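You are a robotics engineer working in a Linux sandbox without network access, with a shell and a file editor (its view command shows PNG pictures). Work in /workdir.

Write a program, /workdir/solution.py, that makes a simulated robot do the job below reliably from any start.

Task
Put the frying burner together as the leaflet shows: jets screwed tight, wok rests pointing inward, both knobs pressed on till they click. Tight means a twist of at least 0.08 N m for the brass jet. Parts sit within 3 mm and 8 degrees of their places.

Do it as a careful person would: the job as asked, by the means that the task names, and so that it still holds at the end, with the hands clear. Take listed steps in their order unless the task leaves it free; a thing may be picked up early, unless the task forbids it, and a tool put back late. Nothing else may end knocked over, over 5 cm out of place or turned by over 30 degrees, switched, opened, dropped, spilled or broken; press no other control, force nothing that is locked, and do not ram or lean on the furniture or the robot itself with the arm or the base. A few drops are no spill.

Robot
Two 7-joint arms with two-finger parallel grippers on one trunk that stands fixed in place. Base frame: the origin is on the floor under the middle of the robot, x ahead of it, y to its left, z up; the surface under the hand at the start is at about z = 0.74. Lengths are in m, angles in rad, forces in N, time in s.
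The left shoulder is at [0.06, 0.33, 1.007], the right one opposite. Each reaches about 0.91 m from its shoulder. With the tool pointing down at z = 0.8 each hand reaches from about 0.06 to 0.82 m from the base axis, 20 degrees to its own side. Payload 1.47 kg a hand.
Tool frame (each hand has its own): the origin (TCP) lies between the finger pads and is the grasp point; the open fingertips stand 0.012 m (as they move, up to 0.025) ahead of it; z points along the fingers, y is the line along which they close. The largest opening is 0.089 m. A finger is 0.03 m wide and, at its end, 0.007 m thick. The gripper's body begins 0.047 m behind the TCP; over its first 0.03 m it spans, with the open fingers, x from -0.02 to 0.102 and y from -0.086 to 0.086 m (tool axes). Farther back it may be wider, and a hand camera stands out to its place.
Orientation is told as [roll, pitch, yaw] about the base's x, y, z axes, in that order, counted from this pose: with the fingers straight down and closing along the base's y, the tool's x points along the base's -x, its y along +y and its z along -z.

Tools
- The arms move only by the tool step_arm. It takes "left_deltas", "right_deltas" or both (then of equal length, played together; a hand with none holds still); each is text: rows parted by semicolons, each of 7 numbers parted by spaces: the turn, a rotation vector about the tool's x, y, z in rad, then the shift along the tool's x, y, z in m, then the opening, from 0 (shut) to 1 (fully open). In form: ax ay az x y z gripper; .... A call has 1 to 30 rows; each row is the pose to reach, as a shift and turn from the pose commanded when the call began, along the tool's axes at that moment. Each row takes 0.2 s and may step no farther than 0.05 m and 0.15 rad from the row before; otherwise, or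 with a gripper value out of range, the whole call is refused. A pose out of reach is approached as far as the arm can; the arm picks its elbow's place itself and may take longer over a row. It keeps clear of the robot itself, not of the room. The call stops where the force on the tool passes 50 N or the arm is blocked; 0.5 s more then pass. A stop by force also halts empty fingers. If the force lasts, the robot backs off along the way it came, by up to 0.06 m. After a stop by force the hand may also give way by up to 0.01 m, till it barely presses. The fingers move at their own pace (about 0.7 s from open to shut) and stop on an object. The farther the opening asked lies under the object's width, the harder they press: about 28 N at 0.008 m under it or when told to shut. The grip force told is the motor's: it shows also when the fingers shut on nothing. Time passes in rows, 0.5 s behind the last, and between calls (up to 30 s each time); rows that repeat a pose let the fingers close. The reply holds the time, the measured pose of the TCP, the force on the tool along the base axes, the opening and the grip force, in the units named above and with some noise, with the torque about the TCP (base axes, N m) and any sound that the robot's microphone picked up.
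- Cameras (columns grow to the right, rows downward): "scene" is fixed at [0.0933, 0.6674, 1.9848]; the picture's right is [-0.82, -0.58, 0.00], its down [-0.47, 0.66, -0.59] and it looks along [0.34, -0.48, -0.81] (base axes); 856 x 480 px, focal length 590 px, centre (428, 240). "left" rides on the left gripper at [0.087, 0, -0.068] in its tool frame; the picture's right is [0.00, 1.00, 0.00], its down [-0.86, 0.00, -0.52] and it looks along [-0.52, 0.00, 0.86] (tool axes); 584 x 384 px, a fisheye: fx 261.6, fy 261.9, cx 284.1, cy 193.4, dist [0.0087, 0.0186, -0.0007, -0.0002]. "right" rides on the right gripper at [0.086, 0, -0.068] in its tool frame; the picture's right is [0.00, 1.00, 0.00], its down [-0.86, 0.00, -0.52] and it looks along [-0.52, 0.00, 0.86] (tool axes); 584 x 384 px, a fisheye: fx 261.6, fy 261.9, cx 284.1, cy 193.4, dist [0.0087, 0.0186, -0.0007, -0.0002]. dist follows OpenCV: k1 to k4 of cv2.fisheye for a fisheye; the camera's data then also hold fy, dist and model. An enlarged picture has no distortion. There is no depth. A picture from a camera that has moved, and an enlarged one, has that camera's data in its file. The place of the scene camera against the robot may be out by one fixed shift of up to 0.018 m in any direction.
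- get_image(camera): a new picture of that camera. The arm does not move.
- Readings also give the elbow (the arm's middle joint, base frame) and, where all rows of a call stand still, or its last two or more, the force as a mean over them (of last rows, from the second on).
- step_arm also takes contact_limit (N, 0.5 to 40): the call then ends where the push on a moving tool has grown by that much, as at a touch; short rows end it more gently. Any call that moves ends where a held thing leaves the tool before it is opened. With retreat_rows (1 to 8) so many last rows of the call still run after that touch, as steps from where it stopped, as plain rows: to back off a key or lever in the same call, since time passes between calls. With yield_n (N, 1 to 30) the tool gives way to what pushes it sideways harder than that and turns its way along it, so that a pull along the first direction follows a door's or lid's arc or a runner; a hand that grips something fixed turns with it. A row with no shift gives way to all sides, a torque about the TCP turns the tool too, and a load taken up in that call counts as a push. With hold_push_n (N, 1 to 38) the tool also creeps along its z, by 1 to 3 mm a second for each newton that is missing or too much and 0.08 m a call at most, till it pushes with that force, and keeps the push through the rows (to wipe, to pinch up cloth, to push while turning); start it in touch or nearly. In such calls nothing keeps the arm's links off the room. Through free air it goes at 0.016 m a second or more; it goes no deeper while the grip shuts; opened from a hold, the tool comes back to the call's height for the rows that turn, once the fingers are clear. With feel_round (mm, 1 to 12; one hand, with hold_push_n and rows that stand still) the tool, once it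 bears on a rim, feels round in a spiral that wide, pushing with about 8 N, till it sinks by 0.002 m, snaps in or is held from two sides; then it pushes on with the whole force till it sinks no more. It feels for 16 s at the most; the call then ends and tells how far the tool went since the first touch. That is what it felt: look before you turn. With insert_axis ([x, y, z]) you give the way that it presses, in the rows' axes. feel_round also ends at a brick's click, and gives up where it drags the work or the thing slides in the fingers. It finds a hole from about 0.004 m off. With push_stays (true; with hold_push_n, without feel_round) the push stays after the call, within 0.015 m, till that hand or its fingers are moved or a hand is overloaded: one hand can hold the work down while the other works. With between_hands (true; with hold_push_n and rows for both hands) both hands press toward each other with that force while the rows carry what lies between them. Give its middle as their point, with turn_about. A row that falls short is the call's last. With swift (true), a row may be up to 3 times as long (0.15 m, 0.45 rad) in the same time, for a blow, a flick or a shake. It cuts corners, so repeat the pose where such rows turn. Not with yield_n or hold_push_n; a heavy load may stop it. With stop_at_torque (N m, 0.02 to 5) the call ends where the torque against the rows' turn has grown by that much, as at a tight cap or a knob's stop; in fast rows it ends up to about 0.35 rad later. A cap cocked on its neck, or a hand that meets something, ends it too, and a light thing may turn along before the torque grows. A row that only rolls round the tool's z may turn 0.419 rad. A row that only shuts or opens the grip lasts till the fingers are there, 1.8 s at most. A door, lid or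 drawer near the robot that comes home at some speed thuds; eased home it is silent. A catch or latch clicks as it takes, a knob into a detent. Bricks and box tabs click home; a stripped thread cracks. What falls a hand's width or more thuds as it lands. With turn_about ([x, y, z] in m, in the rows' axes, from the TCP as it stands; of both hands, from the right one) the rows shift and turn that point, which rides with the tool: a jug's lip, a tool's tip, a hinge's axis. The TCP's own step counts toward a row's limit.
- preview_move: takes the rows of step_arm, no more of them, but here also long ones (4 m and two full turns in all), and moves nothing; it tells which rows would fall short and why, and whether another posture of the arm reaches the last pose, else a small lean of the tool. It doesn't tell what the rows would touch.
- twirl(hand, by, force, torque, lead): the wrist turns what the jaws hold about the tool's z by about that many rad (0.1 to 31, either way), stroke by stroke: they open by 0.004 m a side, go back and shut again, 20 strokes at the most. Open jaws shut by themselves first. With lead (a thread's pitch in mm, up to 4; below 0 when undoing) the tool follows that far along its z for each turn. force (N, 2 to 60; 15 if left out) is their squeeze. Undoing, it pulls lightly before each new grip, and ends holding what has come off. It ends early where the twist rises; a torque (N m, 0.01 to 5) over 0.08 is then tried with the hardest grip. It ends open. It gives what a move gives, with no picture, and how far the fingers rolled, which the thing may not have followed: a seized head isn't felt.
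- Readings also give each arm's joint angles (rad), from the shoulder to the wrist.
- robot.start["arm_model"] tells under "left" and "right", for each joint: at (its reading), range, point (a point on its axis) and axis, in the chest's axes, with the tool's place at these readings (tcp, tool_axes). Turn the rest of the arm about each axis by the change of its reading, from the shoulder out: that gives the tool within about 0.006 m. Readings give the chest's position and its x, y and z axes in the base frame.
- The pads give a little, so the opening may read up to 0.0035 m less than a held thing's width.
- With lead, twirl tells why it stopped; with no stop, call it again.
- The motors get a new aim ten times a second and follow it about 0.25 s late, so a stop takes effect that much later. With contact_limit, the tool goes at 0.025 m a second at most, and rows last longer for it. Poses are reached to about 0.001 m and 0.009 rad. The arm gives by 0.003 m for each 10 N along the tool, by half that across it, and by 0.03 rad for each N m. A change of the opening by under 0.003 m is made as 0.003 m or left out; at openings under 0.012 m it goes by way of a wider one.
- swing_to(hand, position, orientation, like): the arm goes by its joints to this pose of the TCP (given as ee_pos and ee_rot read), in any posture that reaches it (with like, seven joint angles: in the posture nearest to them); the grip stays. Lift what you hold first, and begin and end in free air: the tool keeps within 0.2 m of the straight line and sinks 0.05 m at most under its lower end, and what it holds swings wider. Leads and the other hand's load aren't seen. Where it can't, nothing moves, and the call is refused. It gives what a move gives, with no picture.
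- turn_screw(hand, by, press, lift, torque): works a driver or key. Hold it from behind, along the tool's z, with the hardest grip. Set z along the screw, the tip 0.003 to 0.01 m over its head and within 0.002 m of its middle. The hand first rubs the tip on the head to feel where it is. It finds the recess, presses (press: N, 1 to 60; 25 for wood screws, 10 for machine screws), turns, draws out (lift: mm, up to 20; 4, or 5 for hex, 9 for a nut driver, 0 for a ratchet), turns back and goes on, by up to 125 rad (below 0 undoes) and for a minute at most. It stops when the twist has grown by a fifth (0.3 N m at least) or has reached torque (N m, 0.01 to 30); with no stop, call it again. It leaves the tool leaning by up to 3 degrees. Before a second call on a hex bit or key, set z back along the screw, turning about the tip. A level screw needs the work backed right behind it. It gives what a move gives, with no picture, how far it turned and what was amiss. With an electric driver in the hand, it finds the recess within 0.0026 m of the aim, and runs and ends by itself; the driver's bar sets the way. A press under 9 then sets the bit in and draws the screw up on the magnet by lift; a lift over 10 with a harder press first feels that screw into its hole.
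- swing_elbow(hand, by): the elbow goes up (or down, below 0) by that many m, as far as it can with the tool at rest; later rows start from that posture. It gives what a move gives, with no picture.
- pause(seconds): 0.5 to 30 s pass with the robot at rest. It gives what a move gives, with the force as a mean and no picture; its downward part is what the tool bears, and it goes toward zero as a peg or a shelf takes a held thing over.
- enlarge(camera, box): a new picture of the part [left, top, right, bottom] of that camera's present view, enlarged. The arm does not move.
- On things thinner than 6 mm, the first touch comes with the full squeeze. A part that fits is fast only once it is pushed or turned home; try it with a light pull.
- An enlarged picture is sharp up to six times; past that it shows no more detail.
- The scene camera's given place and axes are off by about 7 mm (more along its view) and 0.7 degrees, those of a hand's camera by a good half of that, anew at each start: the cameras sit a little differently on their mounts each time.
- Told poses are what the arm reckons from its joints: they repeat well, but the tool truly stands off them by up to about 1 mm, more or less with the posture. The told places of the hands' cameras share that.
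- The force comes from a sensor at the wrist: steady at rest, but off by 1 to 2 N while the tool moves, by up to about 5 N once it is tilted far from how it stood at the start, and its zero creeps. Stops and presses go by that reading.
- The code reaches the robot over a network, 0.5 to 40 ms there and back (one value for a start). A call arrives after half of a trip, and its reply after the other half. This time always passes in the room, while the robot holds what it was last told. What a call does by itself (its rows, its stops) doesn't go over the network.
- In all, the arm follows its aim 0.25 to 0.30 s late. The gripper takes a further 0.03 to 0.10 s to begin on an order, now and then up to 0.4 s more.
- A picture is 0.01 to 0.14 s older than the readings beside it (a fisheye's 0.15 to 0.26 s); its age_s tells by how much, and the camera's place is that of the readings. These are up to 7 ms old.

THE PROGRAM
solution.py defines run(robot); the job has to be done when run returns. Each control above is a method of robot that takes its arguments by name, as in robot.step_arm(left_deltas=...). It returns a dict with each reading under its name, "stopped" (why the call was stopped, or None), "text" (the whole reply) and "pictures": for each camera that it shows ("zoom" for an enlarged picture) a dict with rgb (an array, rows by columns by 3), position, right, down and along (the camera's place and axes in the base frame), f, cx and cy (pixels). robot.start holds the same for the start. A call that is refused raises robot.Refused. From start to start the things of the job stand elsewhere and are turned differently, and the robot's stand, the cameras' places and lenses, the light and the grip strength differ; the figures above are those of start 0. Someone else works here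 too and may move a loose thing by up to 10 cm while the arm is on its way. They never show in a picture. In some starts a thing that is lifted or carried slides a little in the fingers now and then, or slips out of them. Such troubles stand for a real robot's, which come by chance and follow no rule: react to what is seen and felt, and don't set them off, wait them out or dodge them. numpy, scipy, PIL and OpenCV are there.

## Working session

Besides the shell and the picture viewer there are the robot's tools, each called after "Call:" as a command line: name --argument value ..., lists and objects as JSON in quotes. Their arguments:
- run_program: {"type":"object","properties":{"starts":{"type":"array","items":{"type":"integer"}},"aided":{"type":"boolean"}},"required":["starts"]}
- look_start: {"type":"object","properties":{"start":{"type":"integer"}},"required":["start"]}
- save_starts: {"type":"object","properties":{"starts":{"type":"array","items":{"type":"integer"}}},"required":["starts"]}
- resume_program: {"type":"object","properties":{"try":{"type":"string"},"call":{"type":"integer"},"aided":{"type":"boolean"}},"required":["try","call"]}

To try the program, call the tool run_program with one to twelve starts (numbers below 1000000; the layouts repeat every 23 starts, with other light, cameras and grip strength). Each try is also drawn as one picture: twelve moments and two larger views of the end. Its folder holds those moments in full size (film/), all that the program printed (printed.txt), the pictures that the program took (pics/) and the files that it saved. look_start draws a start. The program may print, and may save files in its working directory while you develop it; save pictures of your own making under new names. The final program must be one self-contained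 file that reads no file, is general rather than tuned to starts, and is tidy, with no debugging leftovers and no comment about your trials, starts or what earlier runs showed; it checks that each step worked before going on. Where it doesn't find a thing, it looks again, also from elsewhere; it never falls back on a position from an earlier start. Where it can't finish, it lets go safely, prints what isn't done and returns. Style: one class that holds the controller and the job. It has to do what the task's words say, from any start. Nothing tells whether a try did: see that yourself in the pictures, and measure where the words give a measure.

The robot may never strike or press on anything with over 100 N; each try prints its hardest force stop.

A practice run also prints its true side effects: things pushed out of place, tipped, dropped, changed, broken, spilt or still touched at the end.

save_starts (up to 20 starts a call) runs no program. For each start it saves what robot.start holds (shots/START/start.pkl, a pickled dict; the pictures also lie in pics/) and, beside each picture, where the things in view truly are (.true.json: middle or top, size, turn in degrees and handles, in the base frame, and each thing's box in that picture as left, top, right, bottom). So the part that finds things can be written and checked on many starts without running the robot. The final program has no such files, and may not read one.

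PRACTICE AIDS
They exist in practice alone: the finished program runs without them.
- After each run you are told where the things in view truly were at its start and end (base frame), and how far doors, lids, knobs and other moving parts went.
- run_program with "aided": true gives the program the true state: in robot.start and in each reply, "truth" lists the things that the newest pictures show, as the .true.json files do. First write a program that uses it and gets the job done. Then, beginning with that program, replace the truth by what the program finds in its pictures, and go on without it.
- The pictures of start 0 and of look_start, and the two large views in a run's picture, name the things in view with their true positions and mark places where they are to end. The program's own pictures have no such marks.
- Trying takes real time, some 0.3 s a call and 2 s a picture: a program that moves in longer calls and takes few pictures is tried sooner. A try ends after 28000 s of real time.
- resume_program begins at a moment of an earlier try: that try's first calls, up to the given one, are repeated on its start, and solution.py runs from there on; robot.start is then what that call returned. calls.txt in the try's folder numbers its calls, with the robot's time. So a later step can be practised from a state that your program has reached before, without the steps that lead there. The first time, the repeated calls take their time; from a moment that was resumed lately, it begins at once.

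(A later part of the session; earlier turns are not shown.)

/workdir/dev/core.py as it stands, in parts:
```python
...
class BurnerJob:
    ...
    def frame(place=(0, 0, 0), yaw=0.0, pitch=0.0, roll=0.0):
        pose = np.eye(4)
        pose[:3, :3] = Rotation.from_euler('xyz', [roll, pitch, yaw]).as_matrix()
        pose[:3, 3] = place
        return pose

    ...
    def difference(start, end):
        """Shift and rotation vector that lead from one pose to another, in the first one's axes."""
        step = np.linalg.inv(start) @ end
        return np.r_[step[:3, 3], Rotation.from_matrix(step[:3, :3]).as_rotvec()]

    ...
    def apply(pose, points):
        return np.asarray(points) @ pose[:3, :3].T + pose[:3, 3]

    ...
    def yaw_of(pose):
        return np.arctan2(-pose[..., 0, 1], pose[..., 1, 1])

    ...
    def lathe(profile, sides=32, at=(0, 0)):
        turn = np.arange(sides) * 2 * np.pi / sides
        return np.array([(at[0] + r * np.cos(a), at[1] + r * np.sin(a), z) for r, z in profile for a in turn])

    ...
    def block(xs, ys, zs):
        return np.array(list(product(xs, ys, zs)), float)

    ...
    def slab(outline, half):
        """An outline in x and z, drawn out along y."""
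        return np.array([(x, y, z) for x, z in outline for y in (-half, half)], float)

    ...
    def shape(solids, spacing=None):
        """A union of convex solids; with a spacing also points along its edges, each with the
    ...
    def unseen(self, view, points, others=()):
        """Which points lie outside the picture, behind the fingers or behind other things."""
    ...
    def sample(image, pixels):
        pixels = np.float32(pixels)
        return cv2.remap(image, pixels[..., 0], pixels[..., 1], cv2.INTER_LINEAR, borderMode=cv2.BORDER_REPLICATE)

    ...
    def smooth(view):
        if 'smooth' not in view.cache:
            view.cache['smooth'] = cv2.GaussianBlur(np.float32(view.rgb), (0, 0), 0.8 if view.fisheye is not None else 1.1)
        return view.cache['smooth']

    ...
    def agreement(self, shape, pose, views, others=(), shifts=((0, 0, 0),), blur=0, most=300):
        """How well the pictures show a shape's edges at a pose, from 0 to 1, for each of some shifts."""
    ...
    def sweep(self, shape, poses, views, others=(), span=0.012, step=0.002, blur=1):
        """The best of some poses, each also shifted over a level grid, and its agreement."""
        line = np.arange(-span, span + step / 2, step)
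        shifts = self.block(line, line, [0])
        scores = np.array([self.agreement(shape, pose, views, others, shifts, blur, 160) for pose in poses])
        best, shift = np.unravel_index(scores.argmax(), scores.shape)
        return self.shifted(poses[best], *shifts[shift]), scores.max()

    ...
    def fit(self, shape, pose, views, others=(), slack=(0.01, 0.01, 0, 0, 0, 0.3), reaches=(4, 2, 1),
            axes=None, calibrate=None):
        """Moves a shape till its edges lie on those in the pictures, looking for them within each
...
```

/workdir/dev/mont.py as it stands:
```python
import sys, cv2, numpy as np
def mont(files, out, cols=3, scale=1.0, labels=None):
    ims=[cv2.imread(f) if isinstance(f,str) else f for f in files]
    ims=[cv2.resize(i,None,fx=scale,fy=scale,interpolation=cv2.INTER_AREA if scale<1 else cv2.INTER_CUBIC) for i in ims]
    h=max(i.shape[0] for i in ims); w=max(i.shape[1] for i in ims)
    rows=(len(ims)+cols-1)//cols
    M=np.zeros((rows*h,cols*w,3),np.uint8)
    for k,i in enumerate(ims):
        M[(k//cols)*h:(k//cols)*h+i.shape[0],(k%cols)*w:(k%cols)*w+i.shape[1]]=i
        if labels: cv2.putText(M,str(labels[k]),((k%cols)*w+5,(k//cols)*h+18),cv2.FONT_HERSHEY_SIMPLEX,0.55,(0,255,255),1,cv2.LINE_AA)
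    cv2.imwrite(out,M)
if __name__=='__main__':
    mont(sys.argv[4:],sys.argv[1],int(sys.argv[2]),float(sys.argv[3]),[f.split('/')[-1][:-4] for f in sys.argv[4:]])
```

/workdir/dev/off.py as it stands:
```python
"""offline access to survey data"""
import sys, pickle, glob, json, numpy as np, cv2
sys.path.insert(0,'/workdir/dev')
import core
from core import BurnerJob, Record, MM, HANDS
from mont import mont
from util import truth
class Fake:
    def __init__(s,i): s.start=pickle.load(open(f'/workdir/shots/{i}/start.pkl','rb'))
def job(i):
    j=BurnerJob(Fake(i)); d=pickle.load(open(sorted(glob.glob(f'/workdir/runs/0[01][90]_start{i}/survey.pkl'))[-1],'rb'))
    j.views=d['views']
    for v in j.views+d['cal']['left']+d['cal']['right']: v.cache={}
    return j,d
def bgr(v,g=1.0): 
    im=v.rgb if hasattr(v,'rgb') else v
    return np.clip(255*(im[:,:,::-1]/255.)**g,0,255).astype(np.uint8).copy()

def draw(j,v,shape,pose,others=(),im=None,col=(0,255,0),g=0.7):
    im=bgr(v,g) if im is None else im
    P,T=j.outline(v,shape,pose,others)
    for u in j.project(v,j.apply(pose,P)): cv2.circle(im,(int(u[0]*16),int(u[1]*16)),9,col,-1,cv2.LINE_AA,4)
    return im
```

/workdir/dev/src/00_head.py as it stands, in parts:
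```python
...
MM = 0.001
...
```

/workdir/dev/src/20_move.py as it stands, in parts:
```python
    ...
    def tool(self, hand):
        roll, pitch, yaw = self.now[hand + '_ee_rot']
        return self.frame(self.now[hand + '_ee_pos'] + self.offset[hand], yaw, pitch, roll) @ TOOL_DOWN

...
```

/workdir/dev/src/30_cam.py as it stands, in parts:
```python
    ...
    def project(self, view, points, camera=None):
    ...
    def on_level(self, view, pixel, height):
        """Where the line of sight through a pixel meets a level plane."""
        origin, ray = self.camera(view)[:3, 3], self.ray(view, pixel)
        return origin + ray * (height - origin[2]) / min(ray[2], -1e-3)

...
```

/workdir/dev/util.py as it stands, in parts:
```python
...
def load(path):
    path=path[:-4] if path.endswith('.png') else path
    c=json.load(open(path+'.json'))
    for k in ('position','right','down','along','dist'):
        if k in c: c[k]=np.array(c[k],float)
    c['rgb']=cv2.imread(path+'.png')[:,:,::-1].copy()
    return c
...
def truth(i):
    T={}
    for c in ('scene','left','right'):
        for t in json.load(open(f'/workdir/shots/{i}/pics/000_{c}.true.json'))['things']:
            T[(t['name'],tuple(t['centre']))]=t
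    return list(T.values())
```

```bash
cd /workdir/dev && cat > t_cal.py <<'EOF'
from off import *
import time
np.set_printoptions(linewidth=200,suppress=True)
for i in range(12):
    j,d=job(i); t0=time.time(); sh=j.shapes['base']
    co=j.shape([s/MM for s in (sh.solids[0],sh.solids[49],sh.solids[51],sh.solids[52])],4)
    g=j.frame([*d['C'][:2],0.74])
    out=[]
    for h in ('right','left'):
        V=d['cal'][h]; F=[v for v in j.views[2:] if v.hand==h]
        p=j.fit(co,g,V+F,slack=(.02,.02,0,0,0,0),reaches=(20,15,12,10,8,6,4,3),calibrate=h,axes=g)
        p,s=j.sweep(sh,[p@j.frame(yaw=a) for a in np.arange(-15,16)*0.02],F[:5],span=0.0,blur=1)
        p=j.fit(sh,p,V+F,slack=(.01,.01,0.01,0.003,0.003,.1),reaches=(3,3,2,2,1,1,0.7),calibrate=h,axes=p)
        out.append(p)
        print(i,h[0],round(s,2),(p[:3,3]*1000).round(2),'rot',(j.difference(np.eye(4),p)[3:]*1000).round(1),'mount',(j.difference(np.eye(4),j.mount_error[h])*1000).round(1),'agr',np.r_[[j.agreement(sh,p,[v])[0] for v in V+F[5:]]].round(2),round(time.time()-t0,1))
    pickle.dump((out,j.mount_error),open(f'/workdir/dev/cal{i}.pkl','wb'))
EOF
python3 t_cal.py
```

```text
0 r 0.63 [665.46 -20.44 738.95] rot [ 1.5 -0.2 -2. ] mount [ 0.  -0.5  0.2  7.3  1.1 -0.3] agr [0.71 0.81 0.76 0.75 0.67 0.58 0.54 0.55 0.61 0.55] 2.9
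0 l 0.58 [665.79 -20.   740.39] rot [-0.6 -1.  -0. ] mount [ 0.9  2.6 -0.9 -0.8  3.3 -1.2] agr [0.64 0.75 0.73 0.7  0.72 0.52 0.46 0.41 0.47 0.56] 5.7
1 r 0.58 [665.53 -20.5  738.13] rot [-0.4 -0.9  0.7] mount [-1.9 -4.5 -5.1 -5.9  3.9 -4. ] agr [0.69 0.74 0.73 0.71 0.72 0.57 0.52 0.46 0.55 0.56] 2.9
1 l 0.56 [665.1  -19.98 740.43] rot [-1.7  1.9  1.9] mount [-2.4  1.6 -3.4  2.5  4.3  1.3] agr [0.63 0.73 0.71 0.68 0.66 0.48 0.42 0.46 0.45 0.46] 5.8
2 r 0.6 [714.8   30.76 739.04] rot [ 0.3 -1.4  1.2] mount [ 4.7 -2.2  1.  -6.8 -4.9  5.4] agr [0.7  0.71 0.75 0.68 0.7  0.52 0.51 0.32 0.41 0.52] 2.8
2 l 0.61 [714.99  30.91 741.33] rot [-1.  -1.6  1.8] mount [ -0.1   1.    6.8 -12.2   2.   -3.7] agr [0.66 0.77 0.76 0.72 0.73 0.55 0.5  0.43 0.58 0.56] 5.7
3 r 0.56 [664.71 -18.45 738.1 ] rot [2.2 0.2 0.9] mount [ 2.2 -0.4 -7.9  0.1  1.1  3.5] agr [0.67 0.75 0.73 0.73 0.7  0.58 0.56 0.53 0.54 0.54] 2.9
3 l 0.56 [665.57 -18.78 740.29] rot [ 0.5 -1.4 -0.4] mount [ 3.5  0.9  7.8 -8.4 -6.7 -1.1] agr [0.63 0.68 0.73 0.69 0.69 0.47 0.39 0.39 0.32 0.51] 5.7
4 r 0.63 [666.74 -68.88 740.81] rot [ 2.4 -2.4  1. ] mount [ -0.2  -0.3 -11.6  -8.8   3.1   0.1] agr [0.76 0.81 0.76 0.75 0.76 0.61 0.61 0.54 0.65 0.58] 2.9
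4 l 0.63 [666.32 -68.85 740.8 ] rot [ 1.  -1.3 -0.1] mount [ 0.4 -1.6  2.6 -5.3 -4.8  0.9] agr [0.69 0.71 0.76 0.74 0.7  0.56 0.45 0.43 0.   0.59] 5.5
5 r 0.62 [ 664.98 -119.19  738.69] rot [0.7 0.1 2.3] mount [ 0.4 -5.3  5.7 -5.  -0.9  7.9] agr [0.73 0.75 0.74 0.72 0.75 0.64 0.62 0.61 0.7  0.56] 2.9
5 l 0.61 [ 665.99 -119.69  740.33] rot [-0.4 -0.4  1. ] mount [-2.8  1.  -2.5 -1.2 -2.1 -3.6] agr [0.72 0.74 0.77 0.72 0.76 0.52 0.45 0.3  0.   0.57] 5.5
6 r 0.58 [665.84 -19.72 737.69] rot [ 0.3  0.4 -0.4] mount [ 0.9 -1.5 -5.1 -4.8  0.7 10.5] agr [0.7  0.77 0.72 0.73 0.7  0.55 0.55 0.5  0.59 0.53] 2.9
6 l 0.64 [665.31 -18.75 740.68] rot [ 1.1 -1.2  0.5] mount [-0.6  2.7 -2.5 -6.7 -2.3 -1.2] agr [0.73 0.79 0.76 0.77 0.75 0.54 0.51 0.47 0.53 0.61] 5.8
7 r 0.62 [663.97  81.   738.97] rot [1.9 1.6 1.8] mount [-2.1 -3.1  5.6 -4.1 -3.   2.5] agr [0.73 0.76 0.77 0.74 0.72 0.51 0.53 0.35 0.   0.58] 2.6
7 l 0.58 [664.05  79.93 739.62] rot [-0.3  1.   1.3] mount [ 2.9  1.   2.9 -9.6 -7.4 -1.7] agr [0.54 0.7  0.71 0.72 0.71 0.51 0.47 0.44 0.62 0.51] 5.5
8 r 0.61 [665.66 -21.38 738.9 ] rot [-1.2 -2.6 -0.1] mount [-0.8  5.5 -4.5 -5.3 -1.6 -1.9] agr [0.7  0.76 0.74 0.7  0.7  0.57 0.51 0.49 0.56 0.58] 2.9
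8 l 0.61 [665.4  -19.96 741.38] rot [-2.8  1.   1.3] mount [-2.3  1.7  2.3 -6.7 -6.1  0.7] agr [0.49 0.78 0.76 0.74 0.71 0.53 0.49 0.48 0.46 0.57] 5.8
9 r 0.23 [659.   -20.82 737.47] rot [  1.9  -7.8 -35. ] mount [-0.1  3.8 -2.1  0.4 -0.2 11.5] agr [0.36 0.23 0.29 0.2  0.19 0.27 0.17 0.1  0.16 0.34] 2.8
9 l 0.59 [664.97 -21.14 740.66] rot [-2.  -0.7 -0.5] mount [ 4.7  4.6 -1.  -0.8  6.5  6.7] agr [0.69 0.76 0.74 0.73 0.74 0.51 0.48 0.47 0.5  0.55] 5.5
10 r 0.58 [665.52 -19.22 738.52] rot [ 0.5 -0.3 -0.2] mount [-0.2  0.8 -4.6 -8.   0.8 -3.5] agr [0.71 0.75 0.73 0.73 0.71 0.52 0.51 0.5  0.54 0.55] 2.9
10 l 0.63 [664.83 -19.22 740.18] rot [-1.1  0.8  1.1] mount [-0.4  0.2  6.1 -1.2 -7.  -2.7] agr [0.74 0.79 0.74 0.77 0.76 0.55 0.49 0.44 0.45 0.58] 5.9
11 r 0.61 [664.14  31.72 739.95] rot [ 0.7 -1.2  4. ] mount [ 0.2  2.5 -8.7  1.6  4.4  3.3] agr [0.73 0.77 0.75 0.76 0.75 0.51 0.53 0.53 0.44 0.6 ] 2.8
11 l 0.58 [664.45  29.75 741.08] rot [-0.9 -1.  -0.2] mount [-2.4 -0.9 -1.7  1.3  2.1  1.6] agr [0.66 0.73 0.71 0.72 0.71 0.52 0.49 0.46 0.6  0.51] 5.9
```

```bash
cd /workdir/dev && cat > t_cal2.py <<'EOF'
from off import *
np.set_printoptions(linewidth=200,suppress=True)
ims=[]
for i,h in ((8,'left'),(7,'left')):
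    j,d=job(i); out,j.mount_error=pickle.load(open(f'/workdir/dev/cal{i}.pkl','rb'))
    p=out[0 if h=='right' else 1]; sh=j.shapes['base']
    for v in d['cal'][h][:1]+[v for v in j.views[2:] if v.hand==h][:1]:
        q=j.fit(sh,p,[v],slack=(.01,.01,.01,.02,.02,.02),reaches=(3,2,1,.7),axes=p@j.frame((0,0,.05)))
        print('     ',(j.difference(p@j.frame((0,0,.05)),q@j.frame((0,0,.05)))*1000).round(2),j.agreement(sh,p,[v]),j.agreement(sh,q,[v]),(v.tool[:3,3]*1000).round(2))
    ims+=[draw(j,v,j.shapes['base'],p) for v in d['cal'][h][:1]]
mont(ims,'/workdir/pics/a.png',3,1.2)
EOF
python3 t_cal2.py; cat ../runs/010_start8/calls.txt | cut -c1-150 | sed -n 28,40p; cat ../runs/010_start8/pics/0{34,35}_*.json
```

```text
      [ 0.42  1.66 -0.16  2.21  0.84  1.25] [0.49367121] [0.71561772] [573.99  31.15 899.88]
      [ 0.42  1.19 -0.74  1.82  2.37  0.3 ] [0.54374933] [0.63565817] [573.99  31.14 899.89]
      [-0.18  1.07  0.18 -0.44  1.17 -0.33] [0.54194909] [0.65567849] [569.58 119.86 900.99]
      [-0.17  0.51 -0.49 -0.97  3.02 -2.19] [0.52518918] [0.56621178] [569.58 119.73 900.99]
28 30.3 s step_arm
29 30.4 s enlarge
30 30.4 s get_image
31 31.2 s step_arm
32 32.8 s step_arm
33 32.8 s enlarge
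34 32.9 s get_image
35 35.2 s step_arm
36 35.3 s enlarge
37 35.3 s get_image
38 37.7 s step_arm
39 37.7 s enlarge
40 37.7 s get_image
{"position": [0.4646, 0.0335, 0.9126], "right": [0.0266, 0.9997, 0.0001], "down": [0.4583, -0.0122, 0.8887], "along": [0.8884, -0.0236, -0.4585], "f": 261.6, "cx": 284.1, "cy": 193.4, "fy": 261.9, "dist": [0.0087, 0.0186, -0.0007, -0.0002], "model": "fisheye", "age_s": 0.227}cat: '../runs/010_start8/pics/035_*.json': No such file or directory
```

View /workdir/pics/a.png

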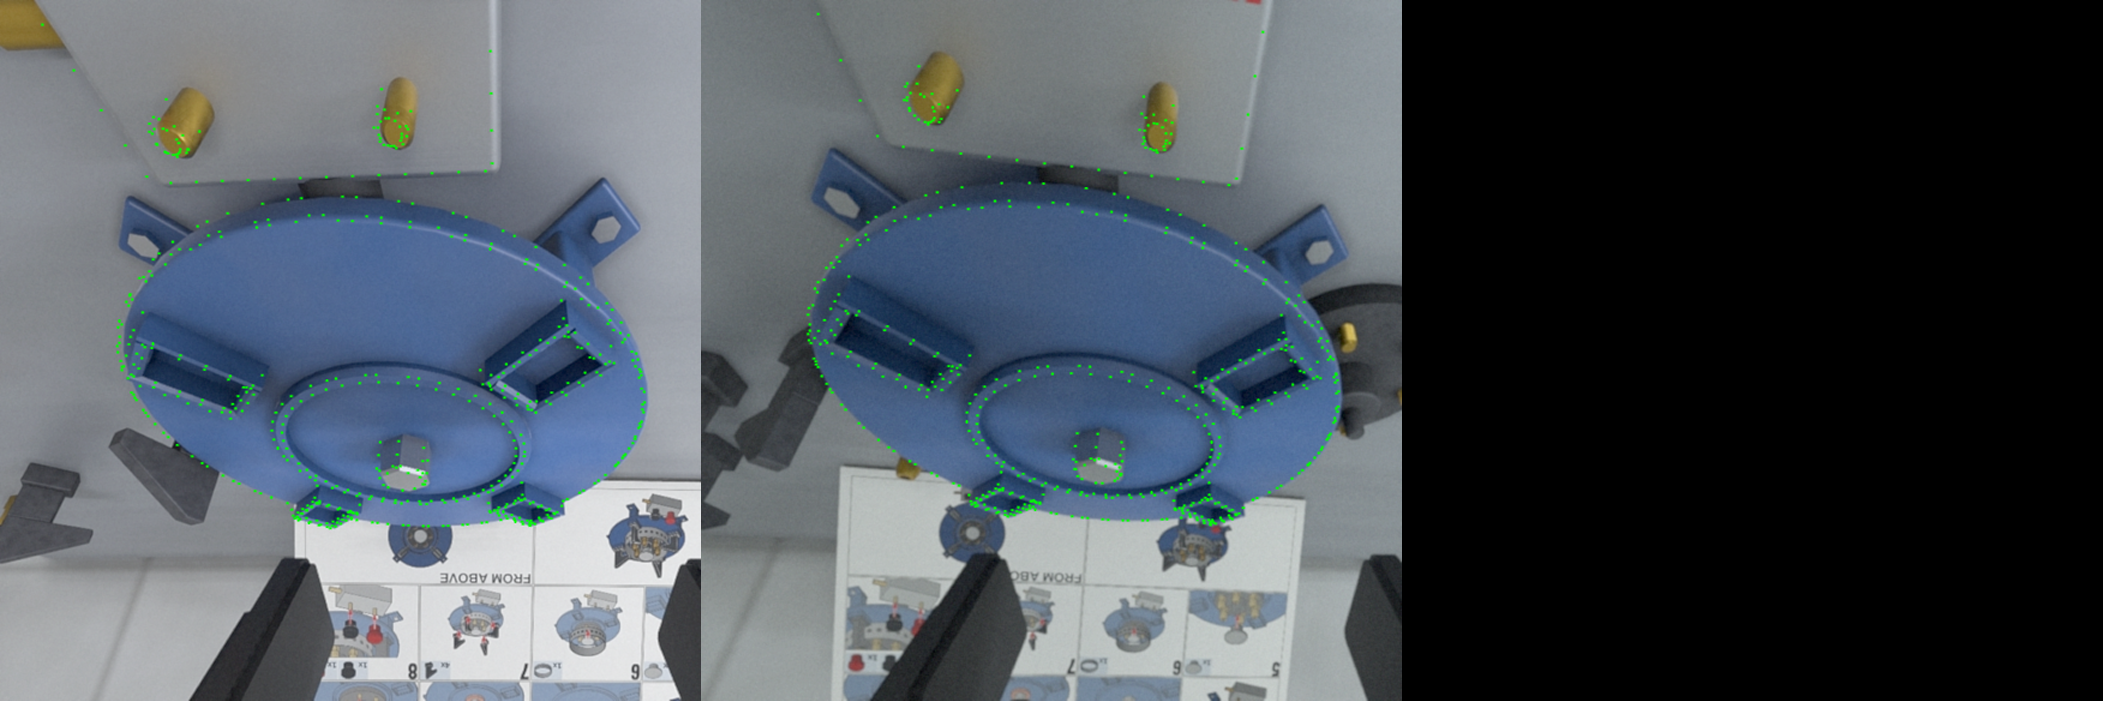

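```bash
cd /workdir/dev && cat > t_cal.py <<'EOF'
from off import *
import time
np.set_printoptions(linewidth=200,suppress=True)
for i in range(12):
    j,d=job(i); t0=time.time(); sh=j.shapes['base']
    co=j.shape([s/MM for s in (sh.solids[0],sh.solids[49],sh.solids[51],sh.solids[52])],4)
    g=j.frame([*d['C'][:2],0.74])
    out=[]
    for h in ('right','left'):
        V=d['cal'][h]; F=[v for v in j.views[2:] if v.hand==h]
        p,s0=j.sweep(co,[g],F[1:5],span=0.03,step=0.002,blur=3)
        p=j.fit(co,p,V+F,slack=(.02,.02,0,0,0,0),reaches=(15,12,10,8,6,4,3),calibrate=h,axes=p)
        p,s=j.sweep(sh,[p@j.frame(yaw=a) for a in np.arange(-15,16)*0.02],F[:5],span=0.0,blur=1)
        p=j.fit(sh,p,V+F,slack=(.01,.01,0.01,0.003,0.003,.1),reaches=(3,3,2,2,1,1,0.7),calibrate=h,axes=p)
        out.append(p)
        print(i,h[0],round(s0,2),round(s,2),(p[:3,3]*1000).round(2),j.agreement(sh,p,V).round(2),end=' | ')
    print()
    pickle.dump((out,j.mount_error),open(f'/workdir/dev/cal{i}.pkl','wb'))
EOF
python3 t_cal.py
cat >> off.py <<'EOF'
def caljob(i):
    j,d=job(i); out,j.mount_error=pickle.load(open(f'/workdir/dev/cal{i}.pkl','rb'))
    j.base=j.frame([*(out[0][:2,3]+out[1][:2,3])/2,0.74],(j.yaw_of(out[0])+j.yaw_of(out[1]))/2)
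    j.offset={'right':j.base[:3,3]-out[0][:3,3],'left':j.base[:3,3]-out[1][:3,3]}
    return j,d
EOF
cat > t_obj.py <<'EOF'
from off import *
import time
ims=[]
for i in (1,6,9):
    j,d=caljob(i)
    X,Y=np.meshgrid(np.arange(1.0,0.2,-0.002),np.arange(0.62,-0.66,-0.002),indexing='ij')
    P=np.stack([X,Y,np.full_like(X,0.74+0.015)],-1)
    S=0;W=1e-6;C=0
    base=Record(shape=j.shape([j.shapes['base'].solids[k]/MM for k in (0,50)]),pose=j.base)
    t0=time.time()
    for v in j.views:
        uv=j.project(v,P); small=P[::4,::4]
        vis=cv2.resize(np.float32(~j.unseen(v,small.reshape(-1,3),[base]).reshape(small.shape[:2])),X.shape[::-1])
        L=np.log(j.smooth(v)+10); bg=np.log(np.float32(cv2.medianBlur(v.rgb,61))+10)
        dist=np.linalg.norm(P-v.told[:3,3],axis=-1); w=vis/dist**3
        fg=np.clip(np.abs(L-bg).max(2)/0.2,0,1)**2
        S=S+w*j.sample(fg,uv); W=W+w; C=C+w[...,None]*j.sample(L-bg,uv)
    print(time.time()-t0)
    ims+=[cv2.cvtColor(np.uint8(255*S/W),cv2.COLOR_GRAY2BGR),np.uint8(np.clip(128+150*C/W[...,None],0,255))[:,:,::-1]]
mont(ims,'/workdir/pics/a.png',2,1.2)
EOF
python3 t_obj.py
```

```text
0 r 0.34 0.63 [665.46 -20.44 738.95] [0.79] | 0 l 0.26 0.58 [665.79 -20.   740.39] [0.76] | 
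1 r 0.21 0.58 [665.53 -20.5  738.14] [0.77] | 1 l 0.29 0.56 [665.1  -19.99 740.44] [0.73] | 
2 r 0.25 0.6 [714.8   30.76 739.03] [0.76] | 2 l 0.18 0.61 [714.99  30.91 741.33] [0.78] | 
3 r 0.17 0.56 [664.71 -18.45 738.1 ] [0.76] | 3 l 0.17 0.56 [665.58 -18.78 740.3 ] [0.73] | 
4 r 0.2 0.63 [666.74 -68.88 740.83] [0.82] | 4 l 0.31 0.63 [666.32 -68.85 740.8 ] [0.77] | 
5 r 0.25 0.62 [ 664.98 -119.18  738.68] [0.79] | 5 l 0.27 0.61 [ 665.99 -119.69  740.34] [0.79] | 
6 r 0.22 0.58 [665.84 -19.72 737.69] [0.77] | 6 l 0.28 0.64 [665.31 -18.75 740.68] [0.81] | 
7 r 0.27 0.62 [663.97  81.01 738.97] [0.79] | 7 l 0.23 0.58 [664.05  79.93 739.62] [0.72] | 
8 r 0.17 0.61 [665.66 -21.37 738.9 ] [0.77] | 8 l 0.23 0.61 [665.4  -19.96 741.37] [0.74] | 
9 r 0.14 0.53 [663.47 -18.46 737.43] [0.73] | 9 l 0.14 0.59 [664.97 -21.14 740.66] [0.78] | 
10 r 0.2 0.58 [665.52 -19.22 738.52] [0.77] | 10 l 0.25 0.63 [664.83 -19.22 740.19] [0.81] | 
11 r 0.22 0.61 [664.14  31.72 739.95] [0.8] | 11 l 0.27 0.58 [664.45  29.75 741.08] [0.75] | 
1.5307190418243408
1.4862077236175537
1.5256617069244385
```

View /workdir/pics/a.png

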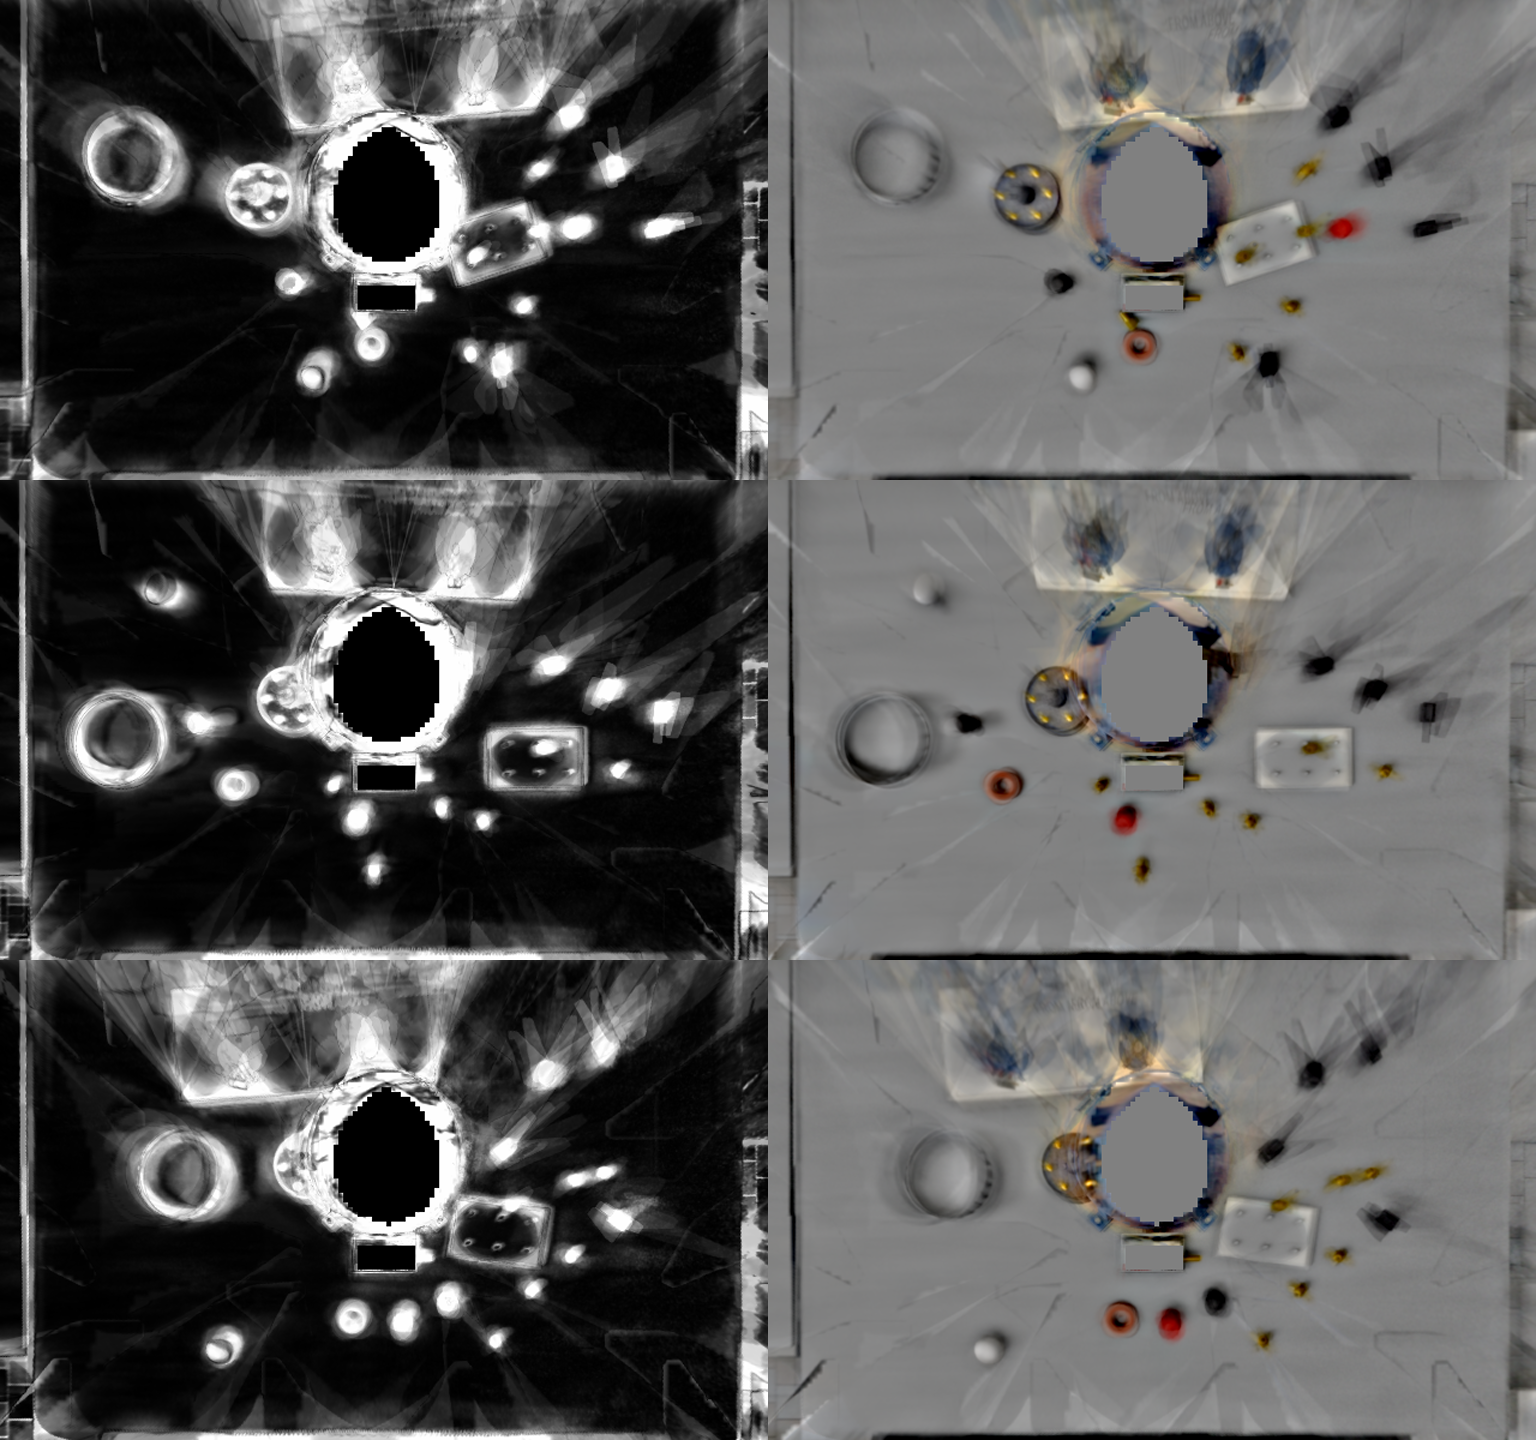

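```bash
cd /workdir/dev && cat > t_lay.py <<'EOF'
from off import *
im=np.full((900,1400,3),255,np.uint8)
def px(p): return (int(700-p[1]*1000),int(350-p[0]*1000))
cv2.circle(im,px((0,0)),127,(200,100,0),1); cv2.rectangle(im,px((-.13,.051)),px((-.181,-.051)),(0,0,0),1)
col={'brass jet':(0,170,220),'wok rest':(0,0,0),'fibre seal':(0,100,255),'burner head':(100,100,100),'flame spreader':(0,180,0),'wind shield':(200,0,200),'red valve knob':(0,0,255),'black valve knob':(255,0,0)}
rad={'brass jet':9,'wok rest':20,'fibre seal':25,'burner head':54,'flame spreader':25,'wind shield':72,'red valve knob':17,'black valve knob':17}
for i in range(12):
    j,d=caljob(i)
    for t in truth(i):
        p=np.array(t['centre'])-j.base[:3,3]; cv2.circle(im,px(p),rad[t['name']],col[t['name']],1); cv2.putText(im,str(i),(px(p)[0]-5,px(p)[1]+4),0,0.35,col[t['name']],1)
cv2.imwrite('/workdir/pics/a.png',im[:780,100:1330])
EOF
python3 t_lay.py
```

```text
(no output)
```

View /workdir/pics/a.png

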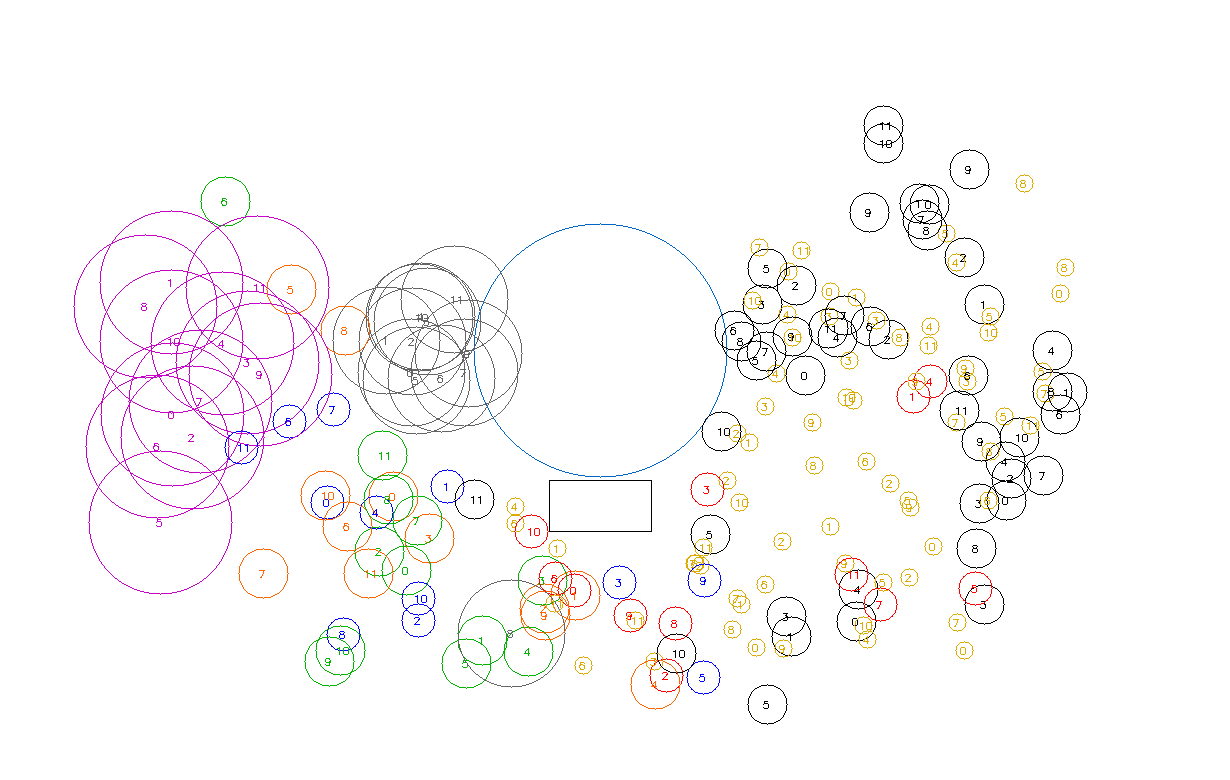

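```bash
cd /workdir/dev && cat > t_leaf.py <<'EOF'
from off import *
j,d=caljob(0)
V=[j.views[k] for k in (2,7,8,11,17,18)]
mont([bgr(v,0.7) for v in V],'/workdir/pics/a.png',3,1.0)
EOF
python3 t_leaf.py
```

```text
(no output)
```

View /workdir/pics/a.png

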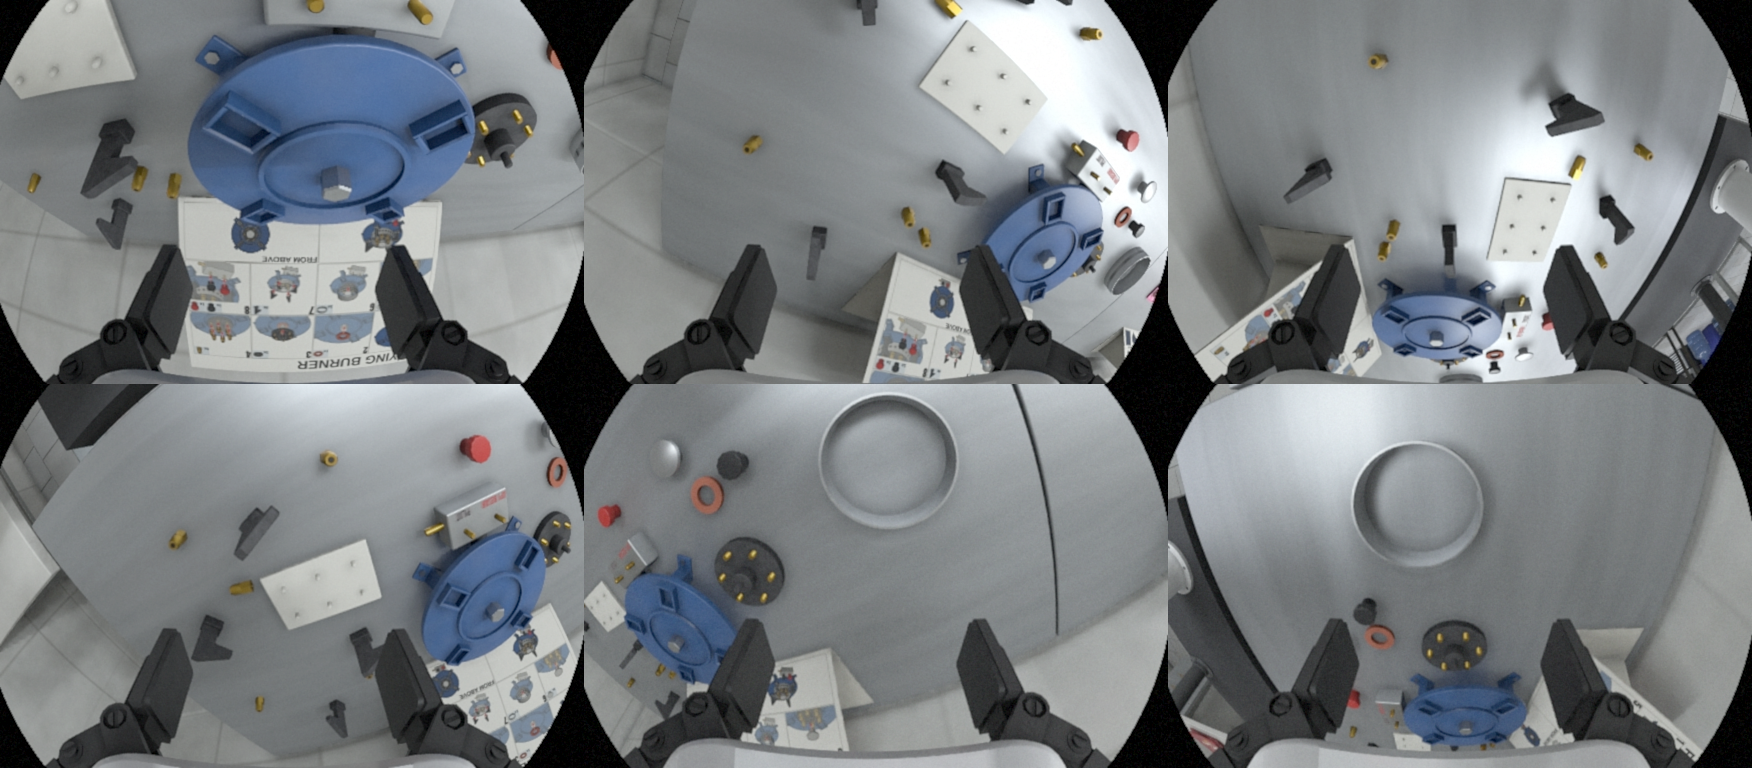

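View /workdir/runs/010_start9/pics/000_scene.png

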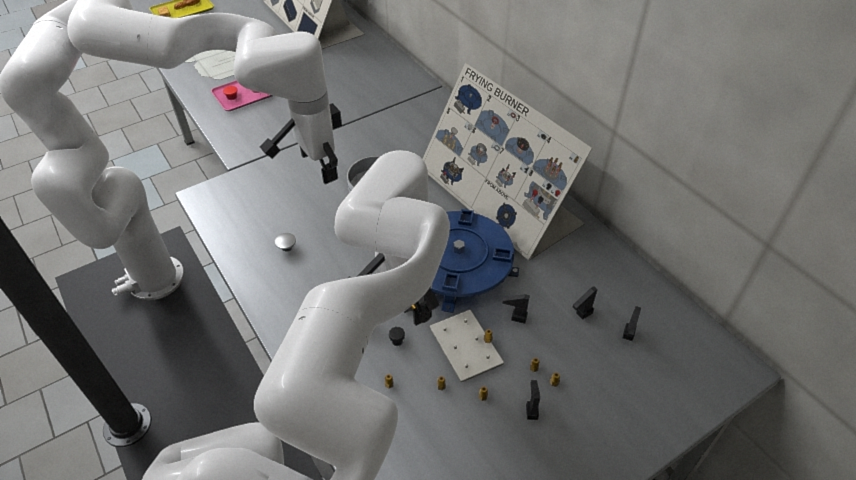

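```bash
cd /workdir/dev && cat > t_leaf.py <<'EOF'
from off import *
from scipy.optimize import minimize
np.set_printoptions(linewidth=200,suppress=True)
j,d=caljob(6)
base=Record(shape=j.shapes['base'],pose=j.base)
def leaf(W,run,H): return j.shape([j.slab([(0,0),(run,H),(run+2,H-1),(2,0)],W/2)],6)
def cost(x,blur): return -j.agreement(leaf(*x[3:]),j.frame([x[0]*MM,x[1]*MM,.74],x[2]*0.005),j.views,[base],blur=blur)[0]
x=np.array([805,-37,-10,420,130,266.])
for b in (4,2,1,0):
    r=minimize(cost,x,args=(b,),method='Nelder-Mead',options=dict(initial_simplex=np.vstack([x,x+np.eye(6)*(2+3*b)]),maxfev=150)); x=r.x; print(x.round(1),r.fun)
ims=[draw(j,j.views[k],leaf(*x[3:]),j.frame([x[0]*MM,x[1]*MM,.74],x[2]*0.005),[base]) for k in (2,7,8)]
def rack(L,W,H,px,py,r,h): return j.shape([j.block((-L/2,L/2),(-W/2,W/2),(0,H))]+[j.lathe([(r,H-1),(r,h)],16,(a*px,b*py)) for a in (-1,0,1) for b in (-1,1)],3)
j,d=caljob(0); base=Record(shape=j.shapes['base'],pose=j.base)
p,s=j.sweep(rack(160,100,8,50,25,3.5,18),[j.frame([.535,-.25,.74],a) for a in np.arange(0,np.pi,0.05)],j.views[7:12],span=0.04,step=0.003,blur=2); print(p[:3,3],j.yaw_of(p),s)
def cost(x,blur): return -j.agreement(rack(*x[3:]),j.frame([x[0]*MM,x[1]*MM,.74],x[2]*0.01),j.views[7:12]+d['cal']['right'],[base],blur=blur)[0]
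x=np.r_[p[:2,3]/MM,j.yaw_of(p)*100,160,100,8,50,25,3.5,18]
for b in (2,1,0):
    r=minimize(cost,x,args=(b,),method='Nelder-Mead',options=dict(initial_simplex=np.vstack([x,x+np.diag([1,1,1,2,2,.5,1,1,.2,1])*(1+2*b)]),maxfev=300)); x=r.x; print(x.round(1),r.fun)
ims+=[draw(j,j.views[k],rack(*x[3:]),j.frame([x[0]*MM,x[1]*MM,.74],x[2]*0.01),[base]) for k in (7,9,10)]
mont(ims,'/workdir/pics/a.png',3,1.0)
EOF
python3 t_leaf.py
```

```text
[824.8 -35.3  -9.9 416.8 131.5 259.1] -0.4334975229967526
[823.6 -35.3  -9.8 420.2 133.5 258.4] -0.5938493478196079
[823.3 -35.3  -9.8 421.8 134.7 257.4] -0.7341646355237996
[822.6 -35.2  -9.8 421.8 135.6 256.7] -0.8210836988007347
[ 0.525 -0.251  0.74 ] 1.4999999999999998 0.2996896278840123
[ 525.5 -254.   149.   149.2   99.9    6.2   54.7   28.8    7.3    5.6] -0.6545266570696369
[ 525.2 -253.9  149.   148.5   98.8    6.7   56.6   29.1    7.3    4.4] -0.7948336708685718
[ 525.1 -253.6  148.9  147.3   98.     7.1   57.    29.9    7.4    4. ] -0.8710727233212762
```

View /workdir/pics/a.png

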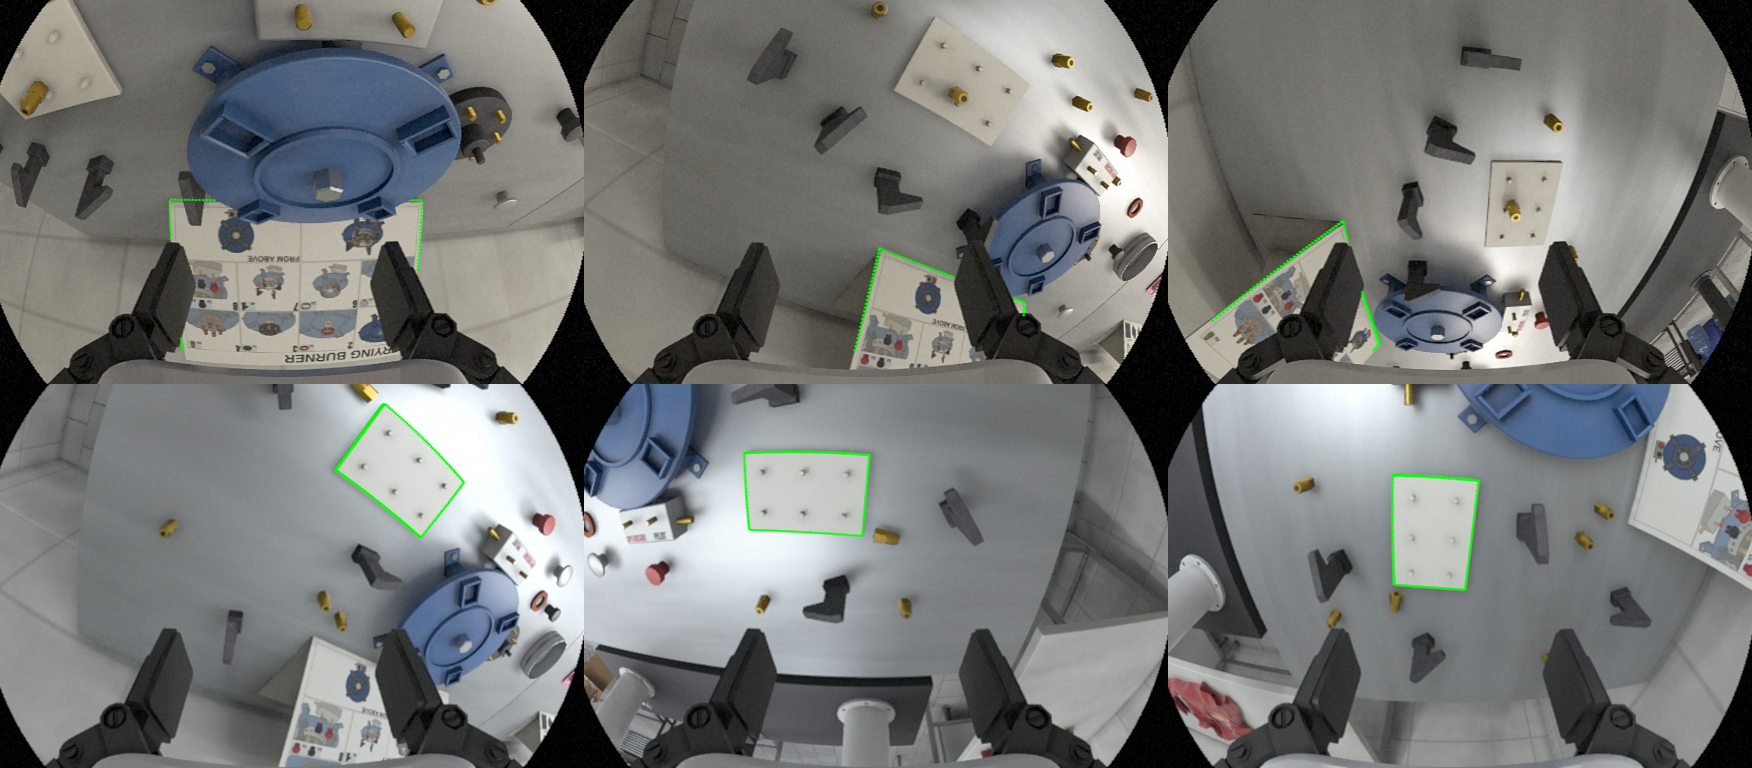

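```bash
cd /workdir/dev && cat > t_leaf.py <<'EOF'
from off import *
j,d=caljob(0)
p=j.frame([.5251,-.2536,.74],1.489)
ims=[]
X,Y=np.meshgrid(np.arange(-85,85,.3),np.arange(-60,60,.3))
for v,z in ((j.views[2],8),(j.views[2],20),(j.views[9],8),(j.views[9],20),(j.views[7],8),(j.views[7],20)):
    P=j.apply(p,np.stack([X,Y,0*X+z],-1)*MM)
    im=np.uint8(np.clip((j.sample(np.float32(v.rgb),j.project(v,P))-100)*1.8,0,255))
    for a in (-48,0,48):
        for b in (-24,24): cv2.circle(im,(int((a+85)/.3),int((b+60)/.3)),10,(0,255,0),1)
    ims.append(im)
mont(ims,'/workdir/pics/a.png',2,1.0)
j,d=caljob(6); L=j.frame([.8226,-.0352,.74],-0.049)
for k,px in ((7,(833-584,309)),(8,(1252-1168,215)),(7,(865-584,318))):
    print(j.apply(np.linalg.inv(L),j.on_level(j.views[k],px,0.74))*1000)
EOF
python3 t_leaf.py
```

```text
[ 204.97439319 -199.44860414    0.        ]
[ 193.93713359 -206.05658444    0.        ]
[ 202.32505413 -122.97010476    0.        ]
```

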